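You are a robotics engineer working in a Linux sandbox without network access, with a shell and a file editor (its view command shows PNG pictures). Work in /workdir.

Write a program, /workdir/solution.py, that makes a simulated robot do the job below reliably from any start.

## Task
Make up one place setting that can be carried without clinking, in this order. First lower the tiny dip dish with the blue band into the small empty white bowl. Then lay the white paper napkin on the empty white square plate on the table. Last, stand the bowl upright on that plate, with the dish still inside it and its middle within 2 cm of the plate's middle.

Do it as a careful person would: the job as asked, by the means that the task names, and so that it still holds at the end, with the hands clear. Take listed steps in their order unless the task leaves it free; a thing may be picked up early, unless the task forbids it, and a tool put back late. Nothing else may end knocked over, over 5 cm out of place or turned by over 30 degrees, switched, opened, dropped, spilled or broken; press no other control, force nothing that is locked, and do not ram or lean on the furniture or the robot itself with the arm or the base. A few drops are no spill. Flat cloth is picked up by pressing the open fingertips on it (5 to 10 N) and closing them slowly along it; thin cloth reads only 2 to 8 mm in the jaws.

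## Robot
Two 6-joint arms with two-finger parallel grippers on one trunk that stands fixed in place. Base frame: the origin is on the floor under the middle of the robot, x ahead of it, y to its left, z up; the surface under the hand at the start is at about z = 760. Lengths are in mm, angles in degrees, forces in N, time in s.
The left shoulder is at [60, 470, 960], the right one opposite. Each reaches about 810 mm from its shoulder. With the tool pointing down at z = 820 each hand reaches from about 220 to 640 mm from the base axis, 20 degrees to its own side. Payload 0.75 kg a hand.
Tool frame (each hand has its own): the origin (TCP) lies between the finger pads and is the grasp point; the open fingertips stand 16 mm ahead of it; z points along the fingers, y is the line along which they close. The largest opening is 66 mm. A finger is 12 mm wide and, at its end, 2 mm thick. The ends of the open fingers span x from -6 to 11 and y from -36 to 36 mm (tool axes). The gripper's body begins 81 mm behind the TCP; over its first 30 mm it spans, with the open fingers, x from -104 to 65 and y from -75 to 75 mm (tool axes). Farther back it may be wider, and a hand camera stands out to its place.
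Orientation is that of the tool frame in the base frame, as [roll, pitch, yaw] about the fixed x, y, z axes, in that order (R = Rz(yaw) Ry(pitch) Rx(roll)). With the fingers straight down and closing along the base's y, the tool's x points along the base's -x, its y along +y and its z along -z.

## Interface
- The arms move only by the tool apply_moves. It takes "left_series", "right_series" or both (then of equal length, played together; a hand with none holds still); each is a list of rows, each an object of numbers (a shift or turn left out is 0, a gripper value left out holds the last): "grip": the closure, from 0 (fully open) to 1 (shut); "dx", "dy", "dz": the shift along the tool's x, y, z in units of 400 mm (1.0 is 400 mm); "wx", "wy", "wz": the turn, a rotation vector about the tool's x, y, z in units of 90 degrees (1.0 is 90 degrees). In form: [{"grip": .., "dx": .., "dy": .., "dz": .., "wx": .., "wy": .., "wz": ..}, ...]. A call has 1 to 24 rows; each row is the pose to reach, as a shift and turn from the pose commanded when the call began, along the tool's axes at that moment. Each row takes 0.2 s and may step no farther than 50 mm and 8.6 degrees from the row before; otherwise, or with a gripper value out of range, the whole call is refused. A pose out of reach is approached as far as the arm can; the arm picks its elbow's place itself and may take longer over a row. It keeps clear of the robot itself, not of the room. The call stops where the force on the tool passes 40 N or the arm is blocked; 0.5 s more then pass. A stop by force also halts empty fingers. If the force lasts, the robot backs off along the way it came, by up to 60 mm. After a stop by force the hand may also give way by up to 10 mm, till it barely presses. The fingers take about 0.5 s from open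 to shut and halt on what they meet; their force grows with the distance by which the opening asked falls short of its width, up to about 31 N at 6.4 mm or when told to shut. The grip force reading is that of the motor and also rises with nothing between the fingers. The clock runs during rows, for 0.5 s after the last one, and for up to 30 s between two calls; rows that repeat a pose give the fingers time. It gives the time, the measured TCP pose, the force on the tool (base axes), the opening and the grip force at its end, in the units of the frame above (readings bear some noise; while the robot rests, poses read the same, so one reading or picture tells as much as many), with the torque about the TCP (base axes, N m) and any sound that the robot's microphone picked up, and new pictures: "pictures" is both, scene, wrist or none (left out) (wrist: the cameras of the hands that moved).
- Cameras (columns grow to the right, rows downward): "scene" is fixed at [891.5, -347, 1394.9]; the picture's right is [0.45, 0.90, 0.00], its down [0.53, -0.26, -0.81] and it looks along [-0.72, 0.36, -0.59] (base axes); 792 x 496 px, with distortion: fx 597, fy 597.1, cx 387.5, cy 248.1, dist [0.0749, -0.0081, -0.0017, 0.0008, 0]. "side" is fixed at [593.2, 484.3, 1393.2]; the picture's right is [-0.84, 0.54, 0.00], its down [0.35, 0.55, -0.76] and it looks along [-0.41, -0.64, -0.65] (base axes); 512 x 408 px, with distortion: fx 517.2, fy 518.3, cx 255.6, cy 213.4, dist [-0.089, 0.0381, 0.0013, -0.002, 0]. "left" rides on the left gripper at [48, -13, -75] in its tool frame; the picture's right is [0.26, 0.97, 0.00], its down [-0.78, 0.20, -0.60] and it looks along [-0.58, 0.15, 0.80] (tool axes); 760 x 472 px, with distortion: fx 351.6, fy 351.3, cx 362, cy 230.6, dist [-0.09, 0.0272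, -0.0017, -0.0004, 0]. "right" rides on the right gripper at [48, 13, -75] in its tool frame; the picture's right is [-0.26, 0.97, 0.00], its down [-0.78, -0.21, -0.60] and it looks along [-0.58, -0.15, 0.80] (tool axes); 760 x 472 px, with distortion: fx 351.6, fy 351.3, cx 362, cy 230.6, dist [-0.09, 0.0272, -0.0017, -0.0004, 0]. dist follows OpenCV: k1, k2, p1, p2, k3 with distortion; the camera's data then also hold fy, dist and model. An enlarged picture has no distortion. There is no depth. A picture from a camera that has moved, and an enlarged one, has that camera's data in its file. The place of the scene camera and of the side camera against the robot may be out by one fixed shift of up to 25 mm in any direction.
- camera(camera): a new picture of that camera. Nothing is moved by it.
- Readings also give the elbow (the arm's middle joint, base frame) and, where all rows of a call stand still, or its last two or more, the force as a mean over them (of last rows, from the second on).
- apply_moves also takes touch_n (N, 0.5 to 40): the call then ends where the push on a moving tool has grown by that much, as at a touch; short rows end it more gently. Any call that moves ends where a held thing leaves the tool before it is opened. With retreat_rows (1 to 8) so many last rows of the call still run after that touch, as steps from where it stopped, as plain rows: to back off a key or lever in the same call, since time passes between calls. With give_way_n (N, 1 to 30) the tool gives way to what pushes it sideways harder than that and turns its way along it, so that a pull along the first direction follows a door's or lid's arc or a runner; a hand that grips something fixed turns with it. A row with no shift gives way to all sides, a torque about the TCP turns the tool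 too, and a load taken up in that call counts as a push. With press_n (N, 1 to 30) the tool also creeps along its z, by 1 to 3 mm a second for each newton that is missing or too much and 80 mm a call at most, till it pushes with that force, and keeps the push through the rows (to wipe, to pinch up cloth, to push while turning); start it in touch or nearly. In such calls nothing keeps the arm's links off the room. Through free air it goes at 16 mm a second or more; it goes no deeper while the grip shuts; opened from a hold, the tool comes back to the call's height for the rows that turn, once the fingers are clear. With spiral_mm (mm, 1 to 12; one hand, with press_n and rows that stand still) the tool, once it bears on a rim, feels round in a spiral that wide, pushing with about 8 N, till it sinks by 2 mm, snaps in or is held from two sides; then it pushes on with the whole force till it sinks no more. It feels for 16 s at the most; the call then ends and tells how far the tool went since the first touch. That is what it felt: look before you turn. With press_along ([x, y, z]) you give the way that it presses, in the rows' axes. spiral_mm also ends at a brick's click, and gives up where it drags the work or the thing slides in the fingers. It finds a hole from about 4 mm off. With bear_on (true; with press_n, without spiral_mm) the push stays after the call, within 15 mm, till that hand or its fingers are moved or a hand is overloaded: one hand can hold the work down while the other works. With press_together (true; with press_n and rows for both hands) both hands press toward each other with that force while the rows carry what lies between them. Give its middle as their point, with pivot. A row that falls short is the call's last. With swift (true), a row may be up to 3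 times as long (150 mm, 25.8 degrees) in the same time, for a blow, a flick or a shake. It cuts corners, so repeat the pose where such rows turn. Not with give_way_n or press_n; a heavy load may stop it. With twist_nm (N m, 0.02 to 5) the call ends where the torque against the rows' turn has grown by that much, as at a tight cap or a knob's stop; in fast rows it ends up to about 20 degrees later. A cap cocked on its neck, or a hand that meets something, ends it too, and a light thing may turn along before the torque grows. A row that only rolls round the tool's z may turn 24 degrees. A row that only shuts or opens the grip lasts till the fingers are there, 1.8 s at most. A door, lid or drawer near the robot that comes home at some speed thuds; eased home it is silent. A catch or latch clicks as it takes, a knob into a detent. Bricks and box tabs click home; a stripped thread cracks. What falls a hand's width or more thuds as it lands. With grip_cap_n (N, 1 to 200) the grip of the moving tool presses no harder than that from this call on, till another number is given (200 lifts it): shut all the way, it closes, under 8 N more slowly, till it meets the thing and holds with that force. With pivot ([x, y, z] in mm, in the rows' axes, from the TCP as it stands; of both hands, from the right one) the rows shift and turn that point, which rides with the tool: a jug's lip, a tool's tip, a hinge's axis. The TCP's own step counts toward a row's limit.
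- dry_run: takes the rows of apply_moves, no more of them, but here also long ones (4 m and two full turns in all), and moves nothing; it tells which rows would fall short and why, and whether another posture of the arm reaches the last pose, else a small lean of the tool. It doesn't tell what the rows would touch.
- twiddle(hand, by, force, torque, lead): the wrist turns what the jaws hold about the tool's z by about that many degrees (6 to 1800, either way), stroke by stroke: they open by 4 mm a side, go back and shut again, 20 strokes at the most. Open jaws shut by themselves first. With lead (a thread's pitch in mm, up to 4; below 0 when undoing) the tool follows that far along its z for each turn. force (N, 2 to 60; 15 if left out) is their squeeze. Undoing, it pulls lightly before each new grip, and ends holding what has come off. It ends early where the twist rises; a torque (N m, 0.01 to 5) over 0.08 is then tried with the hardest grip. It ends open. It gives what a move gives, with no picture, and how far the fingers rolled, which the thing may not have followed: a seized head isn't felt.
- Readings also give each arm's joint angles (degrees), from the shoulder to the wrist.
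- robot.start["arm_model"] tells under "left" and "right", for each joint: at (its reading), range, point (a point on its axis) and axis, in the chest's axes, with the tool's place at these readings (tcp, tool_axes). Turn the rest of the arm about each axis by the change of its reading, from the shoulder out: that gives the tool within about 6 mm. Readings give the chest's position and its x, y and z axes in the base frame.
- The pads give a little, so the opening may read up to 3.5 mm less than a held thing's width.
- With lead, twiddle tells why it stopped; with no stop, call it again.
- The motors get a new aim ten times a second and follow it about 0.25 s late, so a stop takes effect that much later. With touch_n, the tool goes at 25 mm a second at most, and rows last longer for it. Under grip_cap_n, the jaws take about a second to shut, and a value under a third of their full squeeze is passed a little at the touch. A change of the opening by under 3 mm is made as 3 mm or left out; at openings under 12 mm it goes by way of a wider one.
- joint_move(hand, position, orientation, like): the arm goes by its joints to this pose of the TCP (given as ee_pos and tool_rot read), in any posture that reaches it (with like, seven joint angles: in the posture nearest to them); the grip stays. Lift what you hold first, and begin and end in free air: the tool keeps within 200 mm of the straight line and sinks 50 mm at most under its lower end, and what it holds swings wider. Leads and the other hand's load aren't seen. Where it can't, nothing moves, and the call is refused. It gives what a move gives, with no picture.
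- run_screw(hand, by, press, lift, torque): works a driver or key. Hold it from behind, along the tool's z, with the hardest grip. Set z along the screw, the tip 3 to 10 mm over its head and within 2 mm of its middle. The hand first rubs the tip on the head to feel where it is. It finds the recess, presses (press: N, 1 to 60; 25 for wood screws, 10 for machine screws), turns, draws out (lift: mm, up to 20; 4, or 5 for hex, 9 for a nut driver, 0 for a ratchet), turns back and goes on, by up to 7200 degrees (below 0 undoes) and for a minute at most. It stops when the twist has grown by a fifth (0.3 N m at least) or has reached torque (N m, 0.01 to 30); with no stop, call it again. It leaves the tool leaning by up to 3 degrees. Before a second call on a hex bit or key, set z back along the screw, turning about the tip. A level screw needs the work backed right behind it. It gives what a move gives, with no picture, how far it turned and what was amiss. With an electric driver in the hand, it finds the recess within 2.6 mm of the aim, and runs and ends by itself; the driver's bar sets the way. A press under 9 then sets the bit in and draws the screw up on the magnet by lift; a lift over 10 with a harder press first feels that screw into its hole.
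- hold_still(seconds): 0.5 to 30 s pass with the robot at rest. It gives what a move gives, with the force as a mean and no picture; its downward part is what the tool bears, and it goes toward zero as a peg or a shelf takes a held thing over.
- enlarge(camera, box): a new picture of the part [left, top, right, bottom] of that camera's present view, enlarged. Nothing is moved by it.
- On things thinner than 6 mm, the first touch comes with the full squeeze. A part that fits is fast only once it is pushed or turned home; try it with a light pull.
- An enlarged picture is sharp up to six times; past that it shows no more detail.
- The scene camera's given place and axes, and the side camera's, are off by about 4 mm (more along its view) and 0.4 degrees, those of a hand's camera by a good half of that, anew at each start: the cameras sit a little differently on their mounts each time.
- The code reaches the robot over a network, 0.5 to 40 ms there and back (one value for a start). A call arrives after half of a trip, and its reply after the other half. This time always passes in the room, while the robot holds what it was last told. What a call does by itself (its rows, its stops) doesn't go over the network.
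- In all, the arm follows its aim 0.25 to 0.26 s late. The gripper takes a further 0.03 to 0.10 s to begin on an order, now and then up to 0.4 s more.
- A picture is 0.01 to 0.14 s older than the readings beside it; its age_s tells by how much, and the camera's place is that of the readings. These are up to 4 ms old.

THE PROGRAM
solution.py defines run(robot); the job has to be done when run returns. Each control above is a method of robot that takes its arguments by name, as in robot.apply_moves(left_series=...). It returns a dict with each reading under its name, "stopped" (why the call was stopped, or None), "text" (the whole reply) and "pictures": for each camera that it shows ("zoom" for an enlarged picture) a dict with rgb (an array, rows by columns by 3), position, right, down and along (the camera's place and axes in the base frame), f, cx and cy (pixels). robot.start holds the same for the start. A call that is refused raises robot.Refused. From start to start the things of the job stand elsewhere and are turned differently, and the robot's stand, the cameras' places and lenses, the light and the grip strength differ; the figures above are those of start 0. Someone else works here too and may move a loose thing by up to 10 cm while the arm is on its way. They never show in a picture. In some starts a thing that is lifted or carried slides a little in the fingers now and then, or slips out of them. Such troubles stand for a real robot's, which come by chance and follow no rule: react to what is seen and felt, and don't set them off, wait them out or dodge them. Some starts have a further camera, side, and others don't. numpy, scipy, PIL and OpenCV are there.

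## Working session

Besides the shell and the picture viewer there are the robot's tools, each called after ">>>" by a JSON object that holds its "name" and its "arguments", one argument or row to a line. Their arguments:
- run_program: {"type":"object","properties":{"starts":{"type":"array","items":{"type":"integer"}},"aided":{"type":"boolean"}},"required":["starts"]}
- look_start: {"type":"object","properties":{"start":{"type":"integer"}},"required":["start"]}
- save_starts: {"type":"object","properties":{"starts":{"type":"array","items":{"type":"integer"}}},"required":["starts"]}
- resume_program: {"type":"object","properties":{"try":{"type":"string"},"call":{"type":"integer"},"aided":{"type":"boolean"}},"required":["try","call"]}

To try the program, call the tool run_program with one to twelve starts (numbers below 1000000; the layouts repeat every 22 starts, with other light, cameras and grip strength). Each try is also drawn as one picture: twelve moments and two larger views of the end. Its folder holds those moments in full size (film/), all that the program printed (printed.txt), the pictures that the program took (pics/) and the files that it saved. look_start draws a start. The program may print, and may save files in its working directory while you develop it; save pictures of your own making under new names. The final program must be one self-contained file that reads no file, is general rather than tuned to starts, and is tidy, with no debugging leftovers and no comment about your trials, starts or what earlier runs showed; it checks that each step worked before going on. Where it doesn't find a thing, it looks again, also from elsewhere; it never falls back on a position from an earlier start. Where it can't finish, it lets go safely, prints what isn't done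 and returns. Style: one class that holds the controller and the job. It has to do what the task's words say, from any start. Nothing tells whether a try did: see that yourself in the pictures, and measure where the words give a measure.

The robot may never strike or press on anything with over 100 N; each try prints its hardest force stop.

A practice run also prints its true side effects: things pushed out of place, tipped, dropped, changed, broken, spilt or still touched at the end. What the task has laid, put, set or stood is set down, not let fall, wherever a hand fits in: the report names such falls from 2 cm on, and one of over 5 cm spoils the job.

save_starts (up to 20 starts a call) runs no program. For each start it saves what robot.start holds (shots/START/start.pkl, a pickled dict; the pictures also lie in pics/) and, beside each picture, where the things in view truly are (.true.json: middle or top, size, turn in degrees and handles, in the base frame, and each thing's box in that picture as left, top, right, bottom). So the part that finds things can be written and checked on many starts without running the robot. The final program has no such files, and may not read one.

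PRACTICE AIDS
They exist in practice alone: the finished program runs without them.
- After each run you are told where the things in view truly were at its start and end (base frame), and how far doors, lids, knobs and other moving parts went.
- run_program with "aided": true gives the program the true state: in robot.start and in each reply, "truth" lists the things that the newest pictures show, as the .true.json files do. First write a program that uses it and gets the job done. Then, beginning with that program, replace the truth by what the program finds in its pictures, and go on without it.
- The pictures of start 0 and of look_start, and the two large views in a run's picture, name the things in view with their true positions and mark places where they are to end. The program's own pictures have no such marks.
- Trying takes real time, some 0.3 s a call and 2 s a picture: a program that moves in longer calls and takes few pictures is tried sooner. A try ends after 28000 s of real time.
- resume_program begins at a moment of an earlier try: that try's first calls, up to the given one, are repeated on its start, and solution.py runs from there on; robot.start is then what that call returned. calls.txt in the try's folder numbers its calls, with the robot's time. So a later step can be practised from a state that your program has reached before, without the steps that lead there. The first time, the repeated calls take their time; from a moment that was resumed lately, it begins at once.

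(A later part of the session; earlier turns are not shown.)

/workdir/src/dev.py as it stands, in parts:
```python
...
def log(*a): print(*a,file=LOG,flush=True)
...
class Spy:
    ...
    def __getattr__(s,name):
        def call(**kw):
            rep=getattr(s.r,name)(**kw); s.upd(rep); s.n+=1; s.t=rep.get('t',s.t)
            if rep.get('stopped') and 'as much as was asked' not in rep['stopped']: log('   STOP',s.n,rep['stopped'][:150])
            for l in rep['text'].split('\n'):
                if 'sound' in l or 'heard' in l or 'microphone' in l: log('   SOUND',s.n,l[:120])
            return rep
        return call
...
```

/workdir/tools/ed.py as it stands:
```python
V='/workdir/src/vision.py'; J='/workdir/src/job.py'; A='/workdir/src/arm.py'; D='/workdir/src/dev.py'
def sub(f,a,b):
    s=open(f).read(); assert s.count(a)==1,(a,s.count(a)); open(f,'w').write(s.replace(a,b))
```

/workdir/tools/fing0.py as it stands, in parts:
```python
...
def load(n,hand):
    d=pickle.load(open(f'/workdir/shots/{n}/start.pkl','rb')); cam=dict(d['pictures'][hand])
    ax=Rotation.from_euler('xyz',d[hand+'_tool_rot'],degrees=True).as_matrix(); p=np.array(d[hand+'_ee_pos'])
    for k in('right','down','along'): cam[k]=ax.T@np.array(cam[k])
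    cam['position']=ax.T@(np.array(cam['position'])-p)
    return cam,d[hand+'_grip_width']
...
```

View /workdir/view/ends.png

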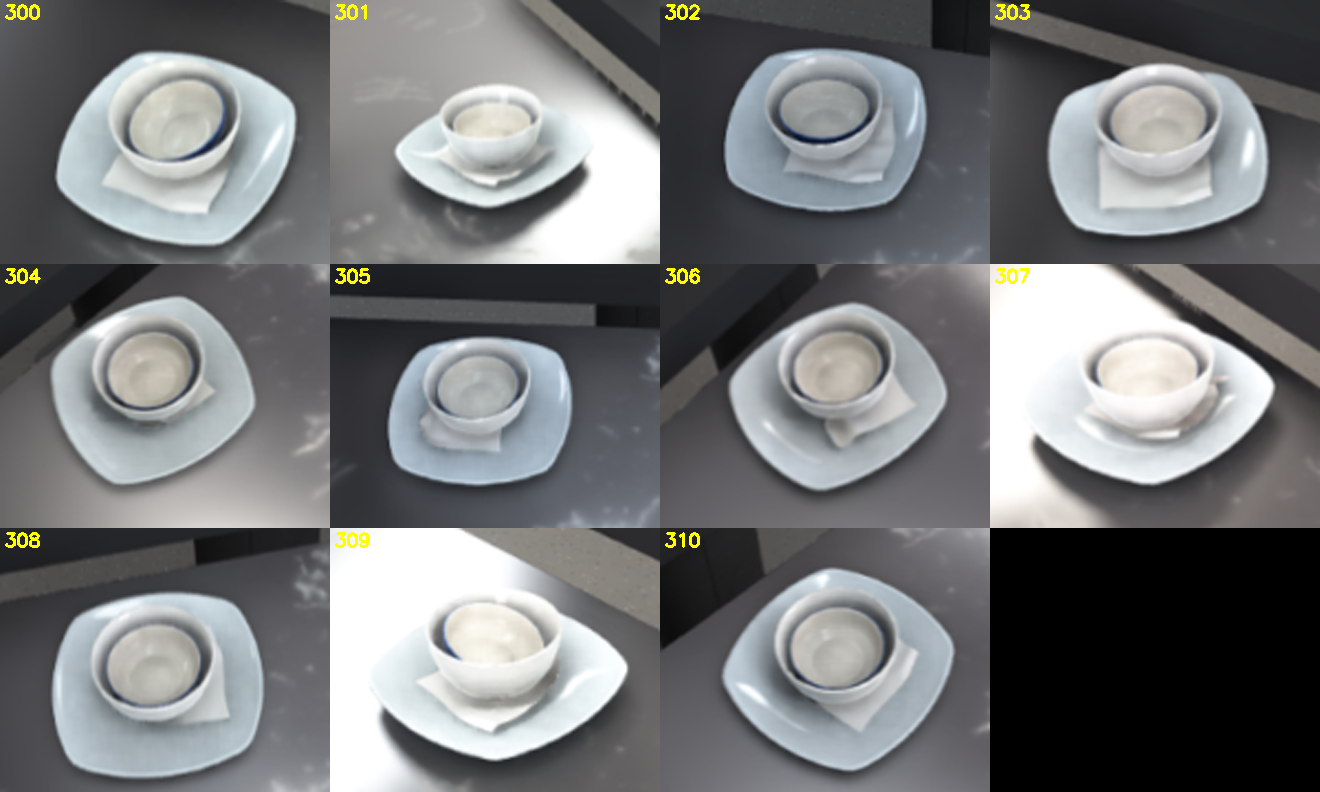

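View /workdir/view/a.png

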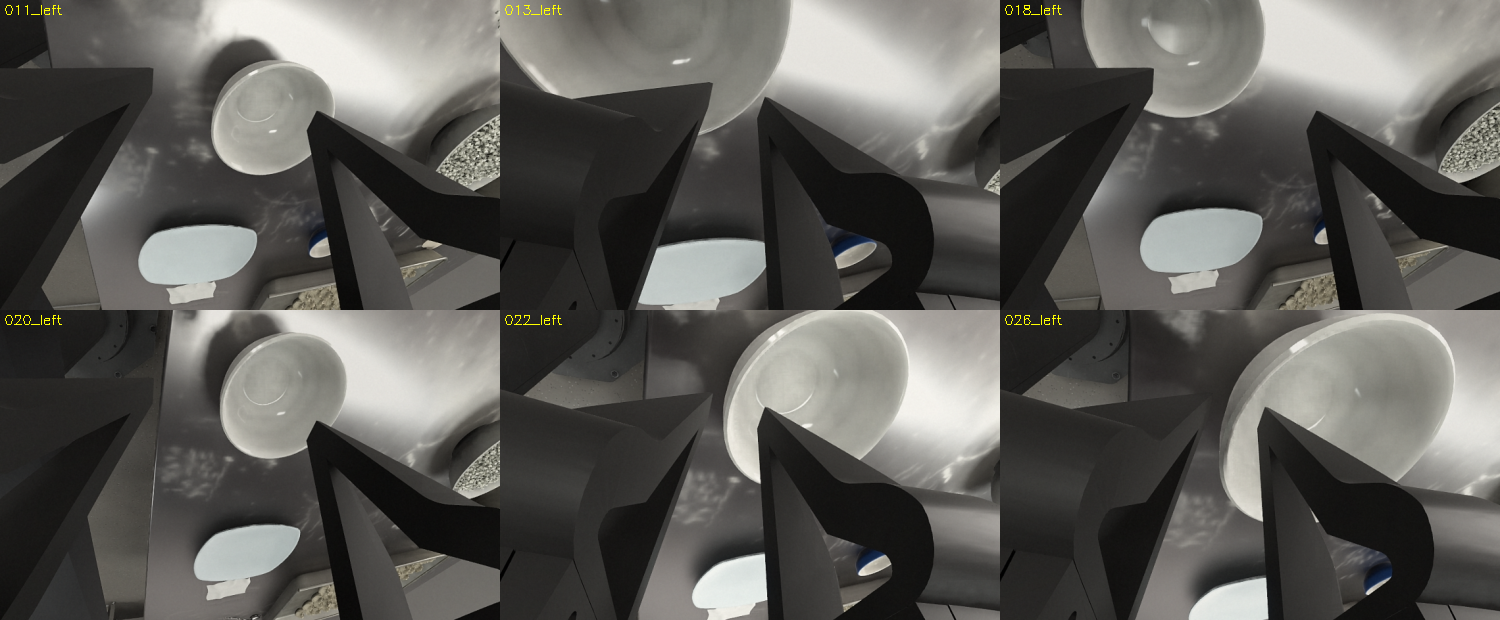

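>>> {"name": "run_program", "arguments": {
  "starts": [311,312,313,314,315,316,317,318,319,320,321]
}}

```text
start 311: the program ran to its end; ended at 146 s after 92 calls; force stops 0; side effects: none; picture: runs/045_start311/film.png
truly, at the start (base frame, mm): dip dish middle [558.0, -11.0, 775.0], turned -145.0 degrees; small bowl middle [281.0, 63.0, 788.0], turned 122.0 degrees; paper napkin middle [390.0, -340.0, 761.0], its own corners [[329.0, -305.0, 760.0], [349.0, -397.0, 760.0], [445.0, -379.0, 760.0], [427.0, -286.0, 761.0]], 100% lying open; plate at the table edge middle [358.0, -142.0, 770.0], turned -89.0 degrees; wrapper roller handle middle [259.0, 270.0, 817.0], turned to -0.0 degrees (shut 0.0, open 30.0); dough disc middle [412.0, 328.0, 765.0]; wrapper roller middle [241.0, 394.0, 780.0], turned to 0.0 degrees (shut 0.0, open 360.0); dough disc middle [347.0, 405.0, 765.0]
truly, at the end (base frame, mm): dip dish middle [357.0, -154.0, 795.0], turned 173.0 degrees; small bowl middle [357.0, -154.0, 797.0], turned 95.0 degrees; paper napkin middle [364.0, -164.0, 772.0], its own corners [[352.0, -202.0, 800.0], [405.0, -193.0, 794.0], [399.0, -108.0, 770.0], [308.0, -134.0, 770.0]], 89% lying open; plate at the table edge middle [359.0, -155.0, 770.0], turned -90.0 degrees; wrapper roller middle [241.0, 394.0, 780.0], turned to 0.0 degrees (shut 0.0, open 360.0); wrapper roller swivel middle [226.0, 529.0, 781.0], turned to 0.0 degrees (shut 0.0, open 360.0); dough disc middle [347.0, 405.0, 765.0]; wrapper roller handle middle [259.0, 270.0, 817.0], turned to -0.0 degrees (shut 0.0, open 30.0); dough disc middle [412.0, 328.0, 765.0]; chopsticks middle [460.0, -660.0, 764.0], turned -2.0 degrees; dough piece middle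 [552.0, 471.0, 772.0]; teaspoon middle [500.0, -580.0, 767.0], turned -10.0 degrees; dough piece middle [566.0, 497.0, 773.0]; dough piece middle [599.0, 532.0, 772.0]; dough piece middle [608.0, 483.0, 771.0]; dough piece middle [622.0, 426.0, 772.0]
truly, parts that move: wrapper roller handle turns from 0 (shut) to 30 (open) degrees: -0 at the start, -0 to -0 on the way, -0 at the end; wrapper roller turns from 0 (shut) to 360 (open) degrees: 0 at the start, 0 to 0 on the way, 0 at the end; wrapper roller swivel turns from 0 (shut) to 360 (open) degrees: 0 at the start, 0 to 0 on the way, 0 at the end

start 312: the program ran to its end; ended at 234 s after 185 calls; force stops 0; side effects: none; picture: runs/045_start312/film.png
truly, at the start (base frame, mm): dip dish middle [644.0, -332.0, 775.0], turned 83.0 degrees; small bowl middle [254.0, -224.0, 788.0], turned 78.0 degrees; paper napkin middle [390.0, -640.0, 761.0], its own corners [[329.0, -605.0, 760.0], [349.0, -697.0, 760.0], [445.0, -679.0, 760.0], [427.0, -586.0, 761.0]], 100% lying open; plate at the table edge middle [352.0, -436.0, 770.0], turned 121.0 degrees; finished dumpling wrapper middle [373.0, 445.0, 774.0], its own corners [[346.0, 473.0, 776.0], [345.0, 418.0, 773.0], [404.0, 422.0, 776.0], [401.0, 473.0, 775.0]], 100% lying open; finished dumpling wrapper middle [358.0, 501.0, 772.0], its own corners [[331.0, 531.0, 775.0], [330.0, 469.0, 770.0], [388.0, 476.0, 771.0], [388.0, 528.0, 779.0]], 100% lying open; finished dumpling wrapper middle [329.0, 460.0, 772.0], its own corners [[298.0, 491.0, 770.0], [298.0, 430.0, 772.0], [361.0, 428.0, 771.0], [360.0, 490.0, 772.0]], 100% lying open; finished dumpling wrapper middle [336.0, 444.0, 770.0], its own corners [[308.0,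 473.0, 770.0], [308.0, 417.0, 770.0], [365.0, 415.0, 770.0], [364.0, 472.0, 771.0]], 100% lying open; plate of wrappers middle [327.0, 454.0, 770.0], turned -88.0 degrees; finished dumpling wrapper middle [331.0, 438.0, 769.0], its own corners [[302.0, 468.0, 769.0], [303.0, 410.0, 769.0], [361.0, 408.0, 770.0], [360.0, 467.0, 769.0]], 100% lying open; finished dumpling wrapper middle [316.0, 481.0, 771.0], its own corners [[288.0, 510.0, 772.0], [285.0, 452.0, 770.0], [347.0, 456.0, 772.0], [346.0, 509.0, 771.0]], 100% lying open; dough piece middle [579.0, 449.0, 772.0]; dough piece middle [611.0, 381.0, 772.0]; dough piece middle [632.0, 446.0, 772.0]; dough piece middle [621.0, 558.0, 771.0]; dough piece middle [641.0, 399.0, 772.0]
truly, at the end (base frame, mm): dip dish middle [262.0, -222.0, 787.0], turned 83.0 degrees; small bowl middle [261.0, -222.0, 788.0], turned 84.0 degrees; paper napkin middle [342.0, -447.0, 771.0], its own corners [[280.0, -435.0, 769.0], [318.0, -501.0, 787.0], [404.0, -471.0, 772.0], [361.0, -386.0, 771.0]], 92% lying open; plate at the table edge middle [338.0, -445.0, 770.0], turned 120.0 degrees; finished dumpling wrapper middle [329.0, 460.0, 772.0], its own corners [[298.0, 491.0, 770.0], [298.0, 430.0, 772.0], [361.0, 428.0, 771.0], [360.0, 490.0, 772.0]], 100% lying open; finished dumpling wrapper middle [316.0, 481.0, 771.0], its own corners [[288.0, 510.0, 772.0], [285.0, 452.0, 770.0], [347.0, 456.0, 772.0], [346.0, 509.0, 771.0]], 100% lying open; plate of wrappers middle [327.0, 454.0, 770.0], turned -88.0 degrees; finished dumpling wrapper middle [336.0, 444.0, 770.0], its own corners [[308.0, 473.0, 770.0], [308.0, 417.0, 770.0], [365.0, 415.0, 770.0], [364.0, 472.0, 771.0]], 100% lying open; finished dumpling wrapper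 middle [331.0, 438.0, 769.0], its own corners [[302.0, 468.0, 769.0], [303.0, 410.0, 769.0], [361.0, 408.0, 770.0], [360.0, 467.0, 769.0]], 100% lying open; finished dumpling wrapper middle [373.0, 445.0, 774.0], its own corners [[346.0, 473.0, 776.0], [345.0, 418.0, 773.0], [404.0, 422.0, 776.0], [401.0, 473.0, 775.0]], 100% lying open; finished dumpling wrapper middle [358.0, 501.0, 772.0], its own corners [[331.0, 531.0, 775.0], [330.0, 469.0, 770.0], [388.0, 476.0, 771.0], [388.0, 528.0, 779.0]], 100% lying open; wrapper roller swivel middle [226.0, 229.0, 781.0], turned to 0.0 degrees (shut 0.0, open 360.0); dough piece middle [579.0, 449.0, 772.0]; dough piece middle [611.0, 381.0, 772.0]; dough piece middle [632.0, 446.0, 772.0]; wrapper roller middle [241.0, 94.0, 780.0], turned to 0.0 degrees (shut 0.0, open 360.0)
truly, parts that move: wrapper roller swivel turns from 0 (shut) to 360 (open) degrees: 0 at the start, 0 to 0 on the way, 0 at the end; wrapper roller handle turns from 0 (shut) to 30 (open) degrees: -0 at the start, -0 to -0 on the way, -0 at the end; wrapper roller turns from 0 (shut) to 360 (open) degrees: 0 at the start, 0 to 0 on the way, 0 at the end
Setback: a pose was out of reach
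Setback: a pose was out of reach
Setback: a pose was out of reach
Setback: a pose was out of reach
Setback: a pose was out of reach
Setback: a pose was out of reach
Setback: a pose was out of reach
Setback: a pose was out of reach
Setback: a pose was out of reach
Setback: a pose was out of reach
Not done: the bowl does not stand in the middle of the plate

start 313: the program ran to its end; ended at 205 s after 133 calls; force stops 0; side effects: none; picture: runs/045_start313/film.png
truly, at the start (base frame, mm): dip dish middle [589.0, -200.0, 775.0], turned -1.0 degrees; small bowl middle [417.0, 119.0, 788.0], turned -55.0 degrees; paper napkin middle [440.0, -390.0, 761.0], its own corners [[379.0, -355.0, 760.0], [399.0, -447.0, 760.0], [495.0, -429.0, 760.0], [477.0, -336.0, 761.0]], 100% lying open; plate at the table edge middle [363.0, -151.0, 770.0], turned -169.0 degrees; wrapper roller handle middle [309.0, 220.0, 817.0], turned to -0.0 degrees (shut 0.0, open 30.0); dough disc middle [462.0, 278.0, 765.0]; wrapper roller middle [291.0, 344.0, 780.0], turned to 0.0 degrees (shut 0.0, open 360.0); dough disc middle [397.0, 355.0, 765.0]
truly, at the end (base frame, mm): dip dish middle [353.0, -154.0, 797.0], turned 32.0 degrees; small bowl middle [348.0, -154.0, 797.0], turned -72.0 degrees; paper napkin middle [355.0, -152.0, 771.0], its own corners [[298.0, -121.0, 770.0], [317.0, -193.0, 791.0], [408.0, -192.0, 771.0], [389.0, -99.0, 772.0]], 91% lying open; plate at the table edge middle [349.0, -155.0, 770.0], turned -170.0 degrees; wrapper roller swivel middle [276.0, 479.0, 781.0], turned to 0.0 degrees (shut 0.0, open 360.0); wrapper roller middle [291.0, 344.0, 780.0], turned to 0.0 degrees (shut 0.0, open 360.0); dough disc middle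 [397.0, 355.0, 765.0]; wrapper roller handle middle [309.0, 220.0, 817.0], turned to -0.0 degrees (shut 0.0, open 30.0); finished dumpling wrapper middle [381.0, 688.0, 769.0], its own corners [[352.0, 717.0, 769.0], [353.0, 660.0, 769.0], [411.0, 658.0, 770.0], [410.0, 717.0, 769.0]], 100% lying open; dough disc middle [462.0, 278.0, 765.0]; finished dumpling wrapper middle [386.0, 694.0, 770.0], its own corners [[358.0, 723.0, 770.0], [358.0, 667.0, 770.0], [415.0, 665.0, 770.0], [414.0, 722.0, 771.0]], 100% lying open; plate of wrappers middle [377.0, 704.0, 770.0], turned -88.0 degrees; finished dumpling wrapper middle [379.0, 710.0, 772.0], its own corners [[348.0, 741.0, 770.0], [348.0, 680.0, 772.0], [411.0, 678.0, 771.0], [410.0, 740.0, 772.0]], 100% lying open; finished dumpling wrapper middle [423.0, 695.0, 774.0], its own corners [[396.0, 723.0, 776.0], [395.0, 668.0, 773.0], [454.0, 672.0, 776.0], [451.0, 723.0, 775.0]], 100% lying open; dough piece middle [602.0, 421.0, 772.0]; chopsticks middle [510.0, -710.0, 764.0], turned -2.0 degrees
truly, parts that move: wrapper roller handle turns from 0 (shut) to 30 (open) degrees: -0 at the start, -0 to -0 on the way, -0 at the end; wrapper roller turns from 0 (shut) to 360 (open) degrees: 0 at the start, 0 to 0 on the way, 0 at the end; wrapper roller swivel turns from 0 (shut) to 360 (open) degrees: 0 at the start, 0 to 0 on the way, 0 at the end
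Setback: stopped in row 9 (right hand): the held thing left the tool; the commanded pose is now the measured one

start 314: the program ran to its end; ended at 175 s after 110 calls; force stops 0; side effects: none; picture: runs/045_start314/film.png
truly, at the start (base frame, mm): dip dish middle [568.0, -110.0, 775.0], turned -129.0 degrees; small bowl middle [422.0, 139.0, 788.0], turned -149.0 degrees; paper napkin middle [390.0, -340.0, 761.0], its own corners [[329.0, -305.0, 760.0], [349.0, -397.0, 760.0], [445.0, -379.0, 760.0], [427.0, -286.0, 761.0]], 100% lying open; plate at the table edge middle [340.0, -160.0, 770.0], turned -71.0 degrees; wrapper roller handle middle [259.0, 270.0, 817.0], turned to -0.0 degrees (shut 0.0, open 30.0); dough disc middle [412.0, 328.0, 765.0]; wrapper roller middle [241.0, 394.0, 780.0], turned to 0.0 degrees (shut 0.0, open 360.0); dough disc middle [347.0, 405.0, 765.0]; dumpling middle [705.0, -334.0, 774.0]
truly, at the end (base frame, mm): dip dish middle [337.0, -163.0, 798.0], turned -180.0 degrees; small bowl middle [337.0, -159.0, 797.0], turned 166.0 degrees; paper napkin middle [351.0, -137.0, 771.0], its own corners [[292.0, -127.0, 791.0], [324.0, -194.0, 780.0], [413.0, -162.0, 773.0], [372.0, -77.0, 778.0]], 96% lying open; plate at the table edge middle [337.0, -161.0, 770.0], turned -71.0 degrees; wrapper roller middle [241.0, 394.0, 780.0], turned to 0.0 degrees (shut 0.0, open 360.0); wrapper roller swivel middle [226.0, 529.0, 781.0], turned to 0.0 degrees (shut 0.0, open 360.0); dough disc middle [347.0, 405.0, 765.0]; wrapper roller handle middle [259.0, 270.0, 817.0], turned to -0.0 degrees (shut 0.0, open 30.0); dough disc middle [412.0, 328.0, 765.0]; chopsticks middle [460.0, -660.0, 764.0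], turned -2.0 degrees; dough piece middle [552.0, 471.0, 772.0]; teaspoon middle [500.0, -580.0, 767.0], turned -10.0 degrees; dough piece middle [566.0, 497.0, 773.0]; finished dumpling wrapper middle [336.0, 744.0, 770.0], its own corners [[308.0, 773.0, 770.0], [308.0, 717.0, 770.0], [365.0, 715.0, 770.0], [364.0, 772.0, 771.0]], 100% lying open; finished dumpling wrapper middle [373.0, 745.0, 774.0], its own corners [[346.0, 773.0, 776.0], [345.0, 718.0, 773.0], [404.0, 722.0, 776.0], [401.0, 773.0, 775.0]], 100% lying open; plate of wrappers middle [327.0, 754.0, 770.0], turned -88.0 degrees
truly, parts that move: wrapper roller handle turns from 0 (shut) to 30 (open) degrees: -0 at the start, -0 to -0 on the way, -0 at the end; wrapper roller turns from 0 (shut) to 360 (open) degrees: 0 at the start, 0 to 0 on the way, 0 at the end; wrapper roller swivel turns from 0 (shut) to 360 (open) degrees: 0 at the start, 0 to 0 on the way, 0 at the end

start 315: the program ran to its end; ended at 212 s after 133 calls; force stops 0; side effects: none; picture: runs/045_start315/film.png
truly, at the start (base frame, mm): dip dish middle [512.0, -120.0, 775.0], turned 138.0 degrees; small bowl middle [390.0, 131.0, 788.0], turned -135.0 degrees; paper napkin middle [390.0, -340.0, 761.0], its own corners [[329.0, -305.0, 760.0], [349.0, -397.0, 760.0], [445.0, -379.0, 760.0], [427.0, -286.0, 761.0]], 100% lying open; plate at the table edge middle [308.0, -102.0, 770.0], turned 65.0 degrees; wrapper roller handle middle [258.0, 270.0, 817.0], turned to -0.0 degrees (shut 0.0, open 30.0); dough disc middle [412.0, 328.0, 765.0]; wrapper roller middle [241.0, 394.0, 780.0], turned to 0.0 degrees (shut 0.0, open 360.0); dough disc middle [347.0, 405.0, 765.0]
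truly, at the end (base frame, mm): dip dish middle [307.0, -116.0, 795.0], turned 119.0 degrees; small bowl middle [306.0, -115.0, 797.0], turned 171.0 degrees; paper napkin middle [305.0, -108.0, 772.0], its own corners [[245.0, -130.0, 770.0], [309.0, -164.0, 786.0], [370.0, -97.0, 771.0], [291.0, -46.0, 776.0]], 92% lying open; plate at the table edge middle [303.0, -115.0, 770.0], turned 64.0 degrees; wrapper roller middle [241.0, 394.0, 780.0], turned to 0.0 degrees (shut 0.0, open 360.0); wrapper roller swivel middle [226.0, 529.0, 781.0], turned to 0.0 degrees (shut 0.0, open 360.0); dough disc middle [347.0, 405.0, 765.0]; wrapper roller handle middle [258.0, 270.0, 817.0], turned to -0.0 degrees (shut 0.0, open 30.0); dough disc middle [412.0, 328.0, 765.0]; chopsticks middle [460.0, -660.0, 764.0], turned -2.0 degrees; dough piece middle [552.0, 471.0, 772.0]; teaspoon middle [500.0, -580.0, 767.0], turned -10.0 degrees; dough piece middle [566.0, 497.0, 773.0]; finished dumpling wrapper middle [331.0, 738.0, 769.0], its own corners [[302.0, 768.0, 769.0], [303.0, 710.0, 769.0], [361.0, 708.0, 770.0], [360.0, 767.0, 769.0]], 100% lying open; finished dumpling wrapper middle [336.0, 744.0, 770.0], its own corners [[307.0, 773.0, 770.0], [308.0, 717.0, 770.0], [364.0, 715.0, 770.0], [364.0, 772.0, 771.0]], 100% lying open; finished dumpling wrapper middle [373.0, 746.0, 774.0], its own corners [[346.0, 774.0, 776.0], [345.0, 718.0, 773.0], [404.0, 722.0, 776.0], [401.0, 773.0, 775.0]], 100% lying open
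truly, parts that move: wrapper roller handle turns from 0 (shut) to 30 (open) degrees: -0 at the start, -0 to -0 on the way, -0 at the end; wrapper roller turns from 0 (shut) to 360 (open) degrees: 0 at the start, 0 to 0 on the way, 0 at the end; wrapper roller swivel turns from 0 (shut) to 360 (open) degrees: 0 at the start, 0 to 0 on the way, 0 at the end
Setback: the bowl hangs loose in the fingers

start 316: the program ran to its end; ended at 136 s after 93 calls; force stops 0; side effects: none; picture: runs/045_start316/film.png
truly, at the start (base frame, mm): dip dish middle [531.0, 22.0, 775.0], turned 41.0 degrees; small bowl middle [388.0, 74.0, 788.0], turned -25.0 degrees; paper napkin middle [390.0, -340.0, 761.0], its own corners [[329.0, -305.0, 760.0], [349.0, -397.0, 760.0], [445.0, -379.0, 760.0], [427.0, -286.0, 761.0]], 100% lying open; plate at the table edge middle [345.0, -145.0, 770.0], turned 179.0 degrees; wrapper roller handle middle [259.0, 270.0, 817.0], turned to -0.0 degrees (shut 0.0, open 30.0); dough disc middle [412.0, 328.0, 765.0]; wrapper roller middle [241.0, 394.0, 780.0], turned to 0.0 degrees (shut 0.0, open 360.0); dough disc middle [347.0, 405.0, 765.0]
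truly, at the end (base frame, mm): dip dish middle [346.0, -147.0, 796.0], turned 20.0 degrees; small bowl middle [347.0, -146.0, 797.0], turned -94.0 degrees; paper napkin middle [354.0, -131.0, 772.0], its own corners [[310.0, -104.0, 800.0], [311.0, -168.0, 787.0], [401.0, -177.0, 771.0], [395.0, -82.0, 775.0]], 91% lying open; plate at the table edge middle [342.0, -145.0, 770.0], turned 180.0 degrees; wrapper roller middle [241.0, 394.0, 780.0], turned to 0.0 degrees (shut 0.0, open 360.0); wrapper roller swivel middle [226.0, 529.0, 781.0], turned to 0.0 degrees (shut 0.0, open 360.0); dough disc middle [347.0, 405.0, 765.0]; wrapper roller handle middle [259.0, 270.0, 817.0], turned to -0.0 degrees (shut 0.0, open 30.0); dough disc middle [412.0, 328.0, 765.0]; chopsticks middle [460.0, -660.0, 764.0], turned -2.0 degrees; dough piece middle [552.0, 471.0, 772.0]; teaspoon middle [500.0, -580.0, 767.0], turned -10.0 degrees; dough piece middle [566.0, 497.0, 773.0]; finished dumpling wrapper middle [331.0, 738.0, 769.0], its own corners [[302.0, 768.0, 769.0], [303.0, 710.0, 769.0], [361.0, 708.0, 770.0], [360.0, 767.0, 769.0]], 100% lying open; finished dumpling wrapper middle [336.0, 744.0, 770.0], its own corners [[308.0, 773.0, 770.0], [308.0, 717.0, 770.0], [365.0, 715.0, 770.0], [364.0, 772.0, 771.0]], 100% lying open; finished dumpling wrapper middle [373.0, 745.0, 774.0], its own corners [[346.0, 773.0, 776.0], [345.0, 718.0, 773.0], [404.0, 722.0, 776.0], [401.0, 773.0, 775.0]], 100% lying open
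truly, parts that move: wrapper roller handle turns from 0 (shut) to 30 (open) degrees: -0 at the start, -0 to -0 on the way, -0 at the end; wrapper roller turns from 0 (shut) to 360 (open) degrees: 0 at the start, 0 to 0 on the way, 0 at the end; wrapper roller swivel turns from 0 (shut) to 360 (open) degrees: 0 at the start, 0 to 0 on the way, 0 at the end

start 317: the program ran to its end; ended at 141 s after 93 calls; force stops 0; side effects: none; picture: runs/045_start317/film.png
truly, at the start (base frame, mm): dip dish middle [555.0, -80.0, 775.0], turned -135.0 degrees; small bowl middle [377.0, 71.0, 788.0], turned 7.0 degrees; paper napkin middle [440.0, -340.0, 761.0], its own corners [[379.0, -305.0, 760.0], [399.0, -397.0, 760.0], [495.0, -379.0, 760.0], [477.0, -286.0, 761.0]], 100% lying open; plate at the table edge middle [357.0, -158.0, 770.0], turned -160.0 degrees; wrapper roller handle middle [309.0, 270.0, 817.0], turned to -0.0 degrees (shut 0.0, open 30.0); dough disc middle [462.0, 328.0, 765.0]; wrapper roller middle [291.0, 394.0, 780.0], turned to 0.0 degrees (shut 0.0, open 360.0); dough disc middle [397.0, 405.0, 765.0]
truly, at the end (base frame, mm): dip dish middle [346.0, -164.0, 795.0], turned -164.0 degrees; small bowl middle [346.0, -164.0, 797.0], turned -36.0 degrees; paper napkin middle [355.0, -161.0, 771.0], its own corners [[297.0, -145.0, 790.0], [323.0, -213.0, 787.0], [414.0, -191.0, 772.0], [381.0, -103.0, 772.0]], 95% lying open; plate at the table edge middle [344.0, -163.0, 770.0], turned -160.0 degrees; wrapper roller swivel middle [276.0, 529.0, 781.0], turned to 0.0 degrees (shut 0.0, open 360.0); wrapper roller middle [291.0, 394.0, 780.0], turned to 0.0 degrees (shut 0.0, open 360.0); wrapper roller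 handle middle [309.0, 270.0, 817.0], turned to -0.0 degrees (shut 0.0, open 30.0); dough disc middle [397.0, 405.0, 765.0]; dough disc middle [462.0, 328.0, 765.0]; chopsticks middle [510.0, -660.0, 764.0], turned -2.0 degrees; finished dumpling wrapper middle [381.0, 738.0, 769.0], its own corners [[352.0, 767.0, 769.0], [353.0, 710.0, 769.0], [411.0, 708.0, 770.0], [410.0, 767.0, 769.0]], 100% lying open; finished dumpling wrapper middle [386.0, 744.0, 770.0], its own corners [[358.0, 773.0, 770.0], [358.0, 717.0, 770.0], [415.0, 715.0, 770.0], [414.0, 772.0, 771.0]], 100% lying open; plate of wrappers middle [377.0, 754.0, 770.0], turned -88.0 degrees; finished dumpling wrapper middle [379.0, 760.0, 772.0], its own corners [[348.0, 791.0, 770.0], [348.0, 730.0, 772.0], [411.0, 728.0, 771.0], [410.0, 790.0, 772.0]], 100% lying open; finished dumpling wrapper middle [423.0, 745.0, 774.0], its own corners [[396.0, 773.0, 776.0], [395.0, 718.0, 773.0], [454.0, 722.0, 776.0], [451.0, 773.0, 775.0]], 100% lying open; dough piece middle [602.0, 471.0, 772.0]
truly, parts that move: wrapper roller handle turns from 0 (shut) to 30 (open) degrees: -0 at the start, -0 to -0 on the way, -0 at the end; wrapper roller turns from 0 (shut) to 360 (open) degrees: 0 at the start, 0 to 0 on the way, 0 at the end; wrapper roller swivel turns from 0 (shut) to 360 (open) degrees: 0 at the start, 0 to 0 on the way, 0 at the end

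start 318: the program ran to its end; ended at 165 s after 110 calls; force stops 0; side effects: none; picture: runs/045_start318/film.png
truly, at the start (base frame, mm): dip dish middle [563.0, 117.0, 775.0], turned -162.0 degrees; small bowl middle [311.0, 124.0, 788.0], turned 140.0 degrees; paper napkin middle [440.0, -290.0, 761.0], its own corners [[379.0, -255.0, 760.0], [399.0, -347.0, 760.0], [495.0, -329.0, 760.0], [477.0, -236.0, 761.0]], 100% lying open; plate at the table edge middle [378.0, -87.0, 770.0], turned 2.0 degrees; wrapper roller handle middle [309.0, 320.0, 817.0], turned to -0.0 degrees (shut 0.0, open 30.0); dough disc middle [462.0, 378.0, 765.0]; wrapper roller middle [291.0, 444.0, 780.0], turned to 0.0 degrees (shut 0.0, open 360.0); dough disc middle [397.0, 455.0, 765.0]
truly, at the end (base frame, mm): dip dish middle [382.0, -100.0, 796.0], turned 156.0 degrees; small bowl middle [379.0, -100.0, 797.0], turned 79.0 degrees; paper napkin middle [379.0, -95.0, 771.0], its own corners [[354.0, -142.0, 796.0], [427.0, -136.0, 785.0], [419.0, -42.0, 772.0], [326.0, -60.0, 772.0]], 94% lying open; plate at the table edge middle [380.0, -101.0, 770.0], turned 2.0 degrees; wrapper roller middle [291.0, 444.0, 780.0], turned to 0.0 degrees (shut 0.0, open 360.0); wrapper roller handle middle [309.0, 320.0, 817.0], turned to -0.0 degrees (shut 0.0, open 30.0); wrapper roller swivel middle [276.0, 579.0, 781.0], turned to 0.0 degrees (shut 0.0, open 360.0); dough disc middle [397.0, 455.0, 765.0]; dough disc middle [462.0, 378.0, 765.0]; chopsticks middle [510.0, -610.0, 764.0], turned -2.0 degrees; teaspoon middle [550.0, -530.0, 767.0], turned -10.0 degrees; dough piece middle [602.0, 521.0, 772.0]; dough piece middle [616.0, 547.0,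 773.0]; finished dumpling wrapper middle [381.0, 788.0, 769.0], its own corners [[352.0, 817.0, 769.0], [353.0, 760.0, 769.0], [411.0, 758.0, 770.0], [410.0, 817.0, 769.0]], 100% lying open; finished dumpling wrapper middle [386.0, 794.0, 770.0], its own corners [[358.0, 823.0, 770.0], [358.0, 767.0, 770.0], [415.0, 765.0, 770.0], [414.0, 822.0, 771.0]], 100% lying open; plate of wrappers middle [377.0, 804.0, 770.0], turned -88.0 degrees
truly, parts that move: wrapper roller handle turns from 0 (shut) to 30 (open) degrees: -0 at the start, -0 to -0 on the way, -0 at the end; wrapper roller turns from 0 (shut) to 360 (open) degrees: 0 at the start, 0 to 0 on the way, 0 at the end; wrapper roller swivel turns from 0 (shut) to 360 (open) degrees: 0 at the start, 0 to 0 on the way, 0 at the end
Setback: stopped in row 6 (right hand): the held thing left the tool; the commanded pose is now the measured one

start 319: the program ran to its end; ended at 175 s after 120 calls; force stops 0; side effects: none; picture: runs/045_start319/film.png
truly, at the start (base frame, mm): dip dish middle [613.0, -107.0, 775.0], turned 163.0 degrees; small bowl middle [339.0, 9.0, 788.0], turned 93.0 degrees; paper napkin middle [440.0, -390.0, 761.0], its own corners [[379.0, -355.0, 760.0], [399.0, -447.0, 760.0], [495.0, -429.0, 760.0], [477.0, -336.0, 761.0]], 100% lying open; plate at the table edge middle [407.0, -203.0, 770.0], turned 88.0 degrees; wrapper roller handle middle [309.0, 220.0, 817.0], turned to -0.0 degrees (shut 0.0, open 30.0); wrapper roller middle [291.0, 344.0, 780.0], turned to 0.0 degrees (shut 0.0, open 360.0); dough disc middle [462.0, 278.0, 765.0]; dough disc middle [397.0, 355.0, 765.0]
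truly, at the end (base frame, mm): dip dish middle [398.0, -202.0, 795.0], turned 72.0 degrees; small bowl middle [397.0, -204.0, 797.0], turned 44.0 degrees; paper napkin middle [413.0, -196.0, 772.0], its own corners [[353.0, -177.0, 778.0], [379.0, -246.0, 773.0], [467.0, -230.0, 773.0], [440.0, -141.0, 783.0]], 85% lying open; plate at the table edge middle [397.0, -203.0, 770.0], turned 88.0 degrees; wrapper roller swivel middle [276.0, 479.0, 781.0], turned to 0.0 degrees (shut 0.0, open 360.0); wrapper roller middle [291.0, 344.0, 780.0], turned to 0.0 degrees (shut 0.0, open 360.0); dough disc middle [397.0, 355.0, 765.0]; wrapper roller handle middle [309.0, 220.0, 817.0], turned to -0.0 degrees (shut 0.0, open 30.0); dough disc middle [462.0, 278.0, 765.0]; finished dumpling wrapper middle [381.0, 688.0, 769.0], its own corners [[352.0, 717.0, 769.0], [353.0, 660.0, 769.0], [411.0, 658.0, 770.0], [410.0, 717.0, 769.0]], 100% lying open; finished dumpling wrapper middle [386.0, 694.0, 770.0], its own corners [[358.0, 723.0, 770.0], [358.0, 667.0, 770.0], [415.0, 665.0, 770.0], [414.0, 722.0, 771.0]], 100% lying open; plate of wrappers middle [377.0, 704.0, 770.0], turned -88.0 degrees; finished dumpling wrapper middle [379.0, 710.0, 772.0], its own corners [[348.0, 741.0, 770.0], [348.0, 680.0, 772.0], [411.0, 678.0, 771.0], [410.0, 740.0, 772.0]], 100% lying open; finished dumpling wrapper middle [423.0, 695.0, 774.0], its own corners [[396.0, 723.0, 776.0], [395.0, 668.0, 773.0], [454.0, 672.0, 776.0], [451.0, 723.0, 775.0]], 100% lying open; finished dumpling wrapper middle [366.0, 731.0, 771.0], its own corners [[338.0, 760.0, 772.0], [335.0, 702.0, 770.0], [397.0, 706.0, 772.0], [396.0, 759.0, 771.0]], 100% lying open; dough piece middle [602.0, 421.0, 772.0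]
truly, parts that move: wrapper roller handle turns from 0 (shut) to 30 (open) degrees: -0 at the start, -0 to -0 on the way, -0 at the end; wrapper roller turns from 0 (shut) to 360 (open) degrees: 0 at the start, 0 to 0 on the way, 0 at the end; wrapper roller swivel turns from 0 (shut) to 360 (open) degrees: 0 at the start, 0 to 0 on the way, 0 at the end
Setback: the bowl has left the fingers

start 320: the program ran to its end; ended at 152 s after 95 calls; force stops 0; side effects: none; picture: runs/045_start320/film.png
truly, at the start (base frame, mm): dip dish middle [614.0, 108.0, 775.0], turned 48.0 degrees; small bowl middle [373.0, 120.0, 788.0], turned -84.0 degrees; paper napkin middle [440.0, -240.0, 761.0], its own corners [[379.0, -205.0, 760.0], [399.0, -297.0, 760.0], [495.0, -279.0, 760.0], [477.0, -186.0, 761.0]], 100% lying open; plate at the table edge middle [420.0, -50.0, 770.0], turned -90.0 degrees; wrapper roller handle middle [309.0, 370.0, 817.0], turned to -0.0 degrees (shut 0.0, open 30.0)
truly, at the end (base frame, mm): dip dish middle [422.0, -57.0, 795.0], turned 41.0 degrees; small bowl middle [421.0, -57.0, 797.0], turned -141.0 degrees; paper napkin middle [419.0, -46.0, 772.0], its own corners [[387.0, -103.0, 771.0], [449.0, -89.0, 789.0], [465.0, 2.0, 772.0], [371.0, -6.0, 778.0]], 90% lying open; plate at the table edge middle [421.0, -58.0, 770.0], turned -91.0 degrees; wrapper roller handle middle [309.0, 370.0, 817.0], turned to -0.0 degrees (shut 0.0, open 30.0); wrapper roller middle [291.0, 494.0, 780.0], turned to 0.0 degrees (shut 0.0, open 360.0); dough disc middle [397.0, 505.0, 765.0]; wrapper roller swivel middle [276.0, 629.0, 781.0], turned to 0.0 degrees (shut 0.0, open 360.0); dough disc middle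 [462.0, 428.0, 765.0]; chopsticks middle [510.0, -560.0, 764.0], turned -2.0 degrees; teaspoon middle [550.0, -480.0, 767.0], turned -10.0 degrees; dough piece middle [602.0, 571.0, 772.0]; dough piece middle [616.0, 597.0, 773.0]
truly, parts that move: wrapper roller handle turns from 0 (shut) to 30 (open) degrees: -0 at the start, -0 to -0 on the way, -0 at the end; wrapper roller turns from 0 (shut) to 360 (open) degrees: 0 at the start, 0 to 0 on the way, 0 at the end; wrapper roller swivel turns from 0 (shut) to 360 (open) degrees: 0 at the start, 0 to 0 on the way, 0 at the end

start 321: the program ran to its end; ended at 148 s after 97 calls; force stops 0; side effects: none; picture: runs/045_start321/film.png
truly, at the start (base frame, mm): dip dish middle [579.0, -174.0, 775.0], turned -103.0 degrees; small bowl middle [449.0, 17.0, 788.0], turned -103.0 degrees; paper napkin middle [390.0, -440.0, 761.0], its own corners [[329.0, -405.0, 760.0], [349.0, -497.0, 760.0], [445.0, -479.0, 760.0], [427.0, -386.0, 761.0]], 100% lying open; plate at the table edge middle [391.0, -186.0, 770.0], turned -163.0 degrees; wrapper roller handle middle [259.0, 170.0, 817.0], turned to -0.0 degrees (shut 0.0, open 30.0); dough disc middle [412.0, 228.0, 765.0]; wrapper roller middle [241.0, 294.0, 780.0], turned to 0.0 degrees (shut 0.0, open 360.0); dough disc middle [347.0, 305.0, 765.0]
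truly, at the end (base frame, mm): dip dish middle [381.0, -192.0, 795.0], turned -118.0 degrees; small bowl middle [381.0, -192.0, 797.0], turned -144.0 degrees; paper napkin middle [387.0, -182.0, 771.0], its own corners [[327.0, -157.0, 770.0], [352.0, -227.0, 790.0], [443.0, -219.0, 771.0], [419.0, -127.0, 775.0]], 95% lying open; plate at the table edge middle [380.0, -189.0, 770.0], turned -163.0 degrees; wrapper roller swivel middle [226.0, 429.0, 781.0], turned to 0.0 degrees (shut 0.0, open 360.0); wrapper roller middle [241.0, 294.0, 780.0], turned to 0.0 degrees (shut 0.0, open 360.0); dough disc middle [347.0, 305.0, 765.0]; finished dumpling wrapper middle [331.0, 638.0, 769.0], its own corners [[302.0, 668.0, 769.0], [303.0, 610.0, 769.0], [361.0, 608.0, 770.0], [360.0, 667.0, 769.0]], 100% lying open; finished dumpling wrapper middle [336.0, 644.0, 770.0], its own corners [[308.0, 673.0, 770.0], [308.0, 617.0, 770.0], [365.0, 615.0, 770.0], [364.0, 672.0, 771.0]], 100% lying open; plate of wrappers middle [327.0, 654.0, 770.0], turned -88.0 degrees; finished dumpling wrapper middle [329.0, 660.0, 772.0], its own corners [[298.0, 691.0, 770.0], [298.0, 630.0, 772.0], [361.0, 628.0, 771.0], [360.0, 690.0, 772.0]], 100% lying open; finished dumpling wrapper middle [373.0, 645.0, 774.0], its own corners [[346.0, 673.0, 776.0], [345.0, 618.0, 773.0], [404.0, 622.0, 776.0], [401.0, 673.0, 775.0]], 100% lying open; finished dumpling wrapper middle [316.0, 681.0, 771.0], its own corners [[288.0, 710.0, 772.0], [285.0, 652.0, 770.0], [347.0, 656.0, 772.0], [346.0, 709.0, 771.0]], 100% lying open; wrapper roller handle middle [259.0, 170.0, 817.0], turned to -0.0 degrees (shut 0.0, open 30.0); dough disc middle [412.0, 228.0, 765.0]; finished dumpling wrapper middle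 [358.0, 701.0, 772.0], its own corners [[331.0, 731.0, 775.0], [331.0, 669.0, 770.0], [388.0, 676.0, 771.0], [388.0, 728.0, 779.0]], 100% lying open
truly, parts that move: wrapper roller handle turns from 0 (shut) to 30 (open) degrees: -0 at the start, -0 to -0 on the way, -0 at the end; wrapper roller turns from 0 (shut) to 360 (open) degrees: 0 at the start, 0 to 0 on the way, 0 at the end; wrapper roller swivel turns from 0 (shut) to 360 (open) degrees: 0 at the start, 0 to 0 on the way, 0 at the end
```

View /workdir/runs/045_start312/film.png

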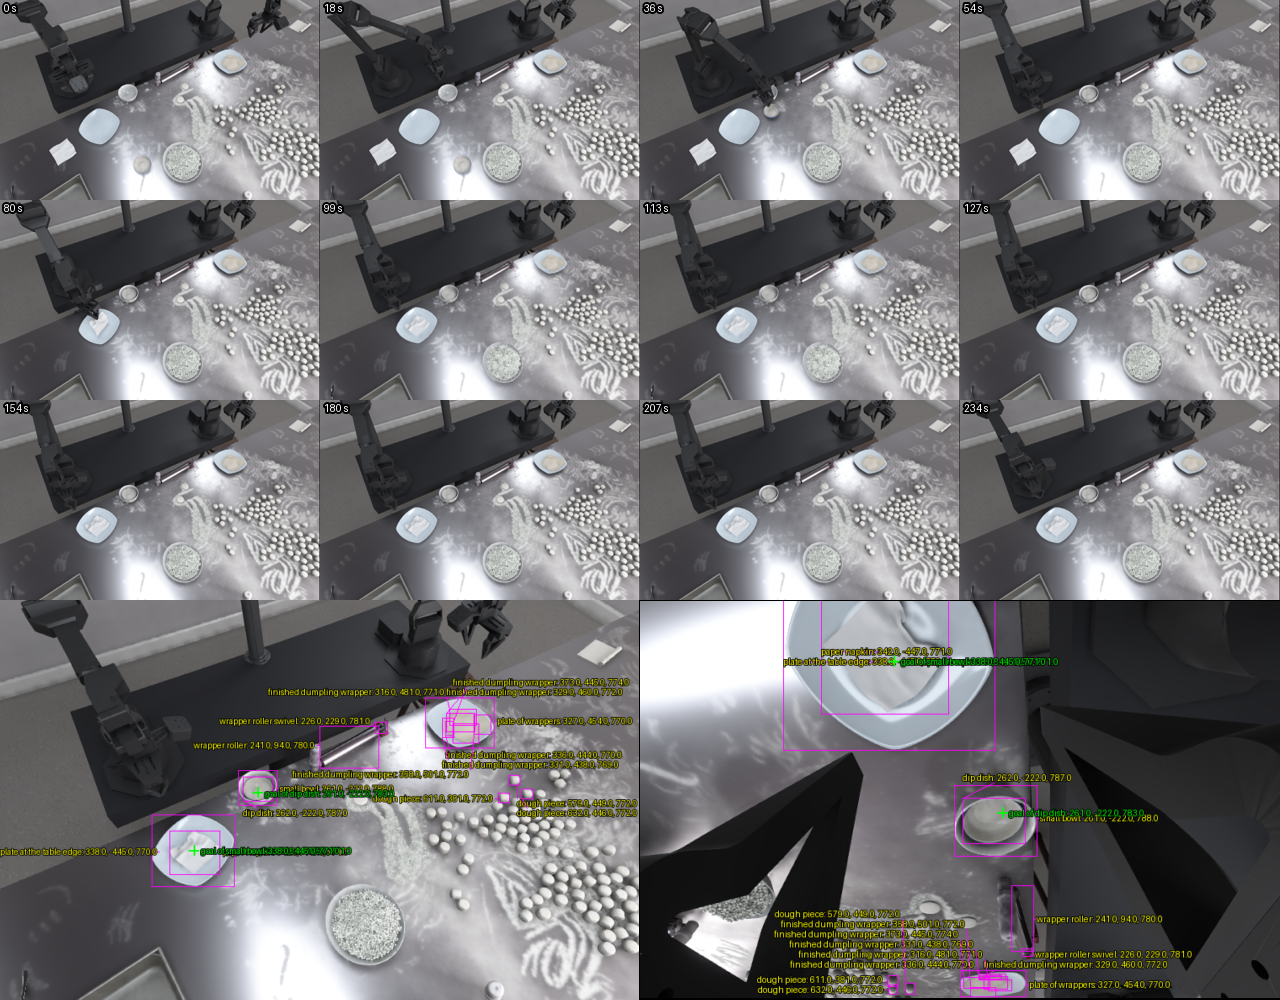

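```bash
cd /workdir && sed -n 60,110p runs/045_start312/calls.txt | tr '\n' ';'; echo; ls runs/045_start312/pics/*.png | sed 's/.*\///' | tr '\n' ' '; ls runs | grep -E "start(4|26|114|202)$"
```

```text
60 93.6 s apply_moves;61 96.3 s apply_moves;62 97.0 s joint_move;63 98.8 s apply_moves;64 98.8 s camera;65 100.1 s apply_moves;66 100.1 s camera;67 100.6 s camera;68 100.8 s camera;69 103.7 s apply_moves;70 103.8 s camera;71 105.8 s apply_moves;72 106.9 s apply_moves;73 107.7 s joint_move;74 109.4 s apply_moves;75 112.1 s apply_moves;76 112.2 s camera;77 113.4 s apply_moves;78 113.5 s camera;79 113.9 s camera;80 114.1 s camera;81 117.0 s apply_moves;82 117.0 s camera;83 119.1 s apply_moves;84 120.2 s apply_moves;85 121.0 s joint_move;86 122.7 s apply_moves;87 125.4 s apply_moves;88 125.5 s camera;89 126.7 s apply_moves;90 126.7 s camera;91 127.2 s camera;92 127.4 s camera;93 130.3 s apply_moves;94 130.3 s camera;95 132.4 s apply_moves;96 133.5 s apply_moves;97 134.3 s joint_move;98 136.0 s apply_moves;99 138.7 s apply_moves;100 138.8 s camera;101 140.0 s apply_moves;102 140.1 s camera;103 140.5 s camera;104 140.7 s camera;105 143.8 s apply_moves;106 143.8 s camera;107 145.8 s apply_moves;108 147.0 s apply_moves;109 147.7 s joint_move;110 149.4 s apply_moves;
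000_left.png 000_right.png 000_scene.png 000_side.png 006_scene.png 007_side.png 010_right.png 011_scene.png 012_side.png 014_right.png 017_right.png 020_right.png 024_right.png 025_scene.png 027_right.png 028_scene.png 029_side.png 031_right.png 034_right.png 042_right.png 045_right.png 046_scene.png 047_side.png 049_right.png 051_right.png 060_scene.png 063_scene.png 067_scene.png 076_right.png 078_right.png 079_scene.png 080_side.png 082_right.png 089_right.png 092_right.png 093_scene.png 094_side.png 096_right.png 103_right.png 106_right.png 107_scene.png 108_side.png 110_right.png 117_right.png 119_right.png 120_scene.png 121_side.png 123_right.png 130_right.png 132_right.png 133_scene.png 134_side.png 136_right.png 143_right.png 145_right.png 146_scene.png 147_side.png 149_right.png 156_right.png 158_right.png 159_scene.png 160_side.png 162_right.png 169_right.png 171_right.png 172_scene.png 173_side.png 175_right.png 182_right.png 184_right.png 185_scene.png 186_side.png 188_right.png 195_right.png 197_right.png 198_scene.png 199_side.png 201_right.png 207_right.png 018_start4
020_start4
038_start114
040_start202
```

```bash
cd /workdir && sed -n 430,462p src/job.py; cat > /tmp/e4.py <<'E'
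exec(open('/workdir/tools/ed.py').read())
sub(D,"            for l in rep['text'].split('\\n'):\n","            if 'out of reach' in rep['text']: log('   SHORT',s.n,[l[:400] for l in rep['text'].split('\\n') if 'reach' in l],rep['right_joint angles'],rep['left_joint angles'])\n            for l in rep['text'].split('\\n'):\n")
E
python3 /tmp/e4.py; tools/mk; python3 - <<'E'
import pickle,glob
s=pickle.load(open(sorted(glob.glob('/workdir/shots/*/start.pkl'))[0],'rb'))
print(s['arm_model']['right']['range'] if 'range' in s['arm_model']['right'] else s['arm_model']['right'])
E
```

```text
    # ---- Handling the dish and the bowl

    def pinch_pose(self, vessel, dish):
        """The pose for a pinch on a rim, on a side with room for the fingers, and its depth."""
        kind, middle = vessel["kind"], vessel["middle"]
        upright, options = swing(UP, vessel["axes"][:, 2]), []
        for aside in (0, 20, -20, 40, -40, 65, -65, 90):
            heading = turn(UP * CAMERA_SIDE[self.hand] * aside) @ self.heading_at(middle)
            axes = upright @ tool_axes(self.hand, heading, self.pinch_tilt(kind, middle))
            rim = middle - upright @ heading * (RADIUS[kind] - 2.0)
            depth, but = PINCH_DEPTH[kind], ("dish", kind, "napkin")
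            cost = abs(aside) / 10 + 3 * apart(rim, within_reach(self.hand, rim, axes))
            cost += 3 * self.crowding(rim, axes, PINCH_OPENING[kind], *but)
            if dish:
                free = rim[2] - (dish["middle"] - swing(UP, dish["axes"][:, 2]) @ heading * RADIUS["dish"])[2] - 1
                depth = float(np.clip(free, 11, depth))
                cost += 2 * max(0, PINCH_DEPTH[kind] - free)
            options.append((cost, rim - axes[:, 2] * (FINGERTIP - depth), axes, depth))
        return min(options, key=lambda option: option[0])[1:]

    def straddle(self, vessel):
        """Brings the open fingers down astride a rim. Returns the vessel as it is seen from there."""
        kind = vessel["kind"]
        dish = dish_inside(vessel["cam"], vessel) if kind == "bowl" else None
        position, axes, depth = self.pinch_pose(vessel, dish)
        for _ in range(6):
            self.move(position - axes[:, 2] * (depth + 17), axes, opening=PINCH_OPENING[kind], step=15)
            closer = self.sight(kind, 100)
            if closer is None:
                raise self.setback(f"the {kind} is gone from under the fingers")
            shift, vessel = closer["middle"] - vessel["middle"], closer
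            position = position + shift
[[-175.0, 175.0], [-104.0, 70.0], [0.0, 0.0], [2.0, 178.0], [-175.0, 175.0], [-105.0, 126.0], [-175.0, 175.0]]
```

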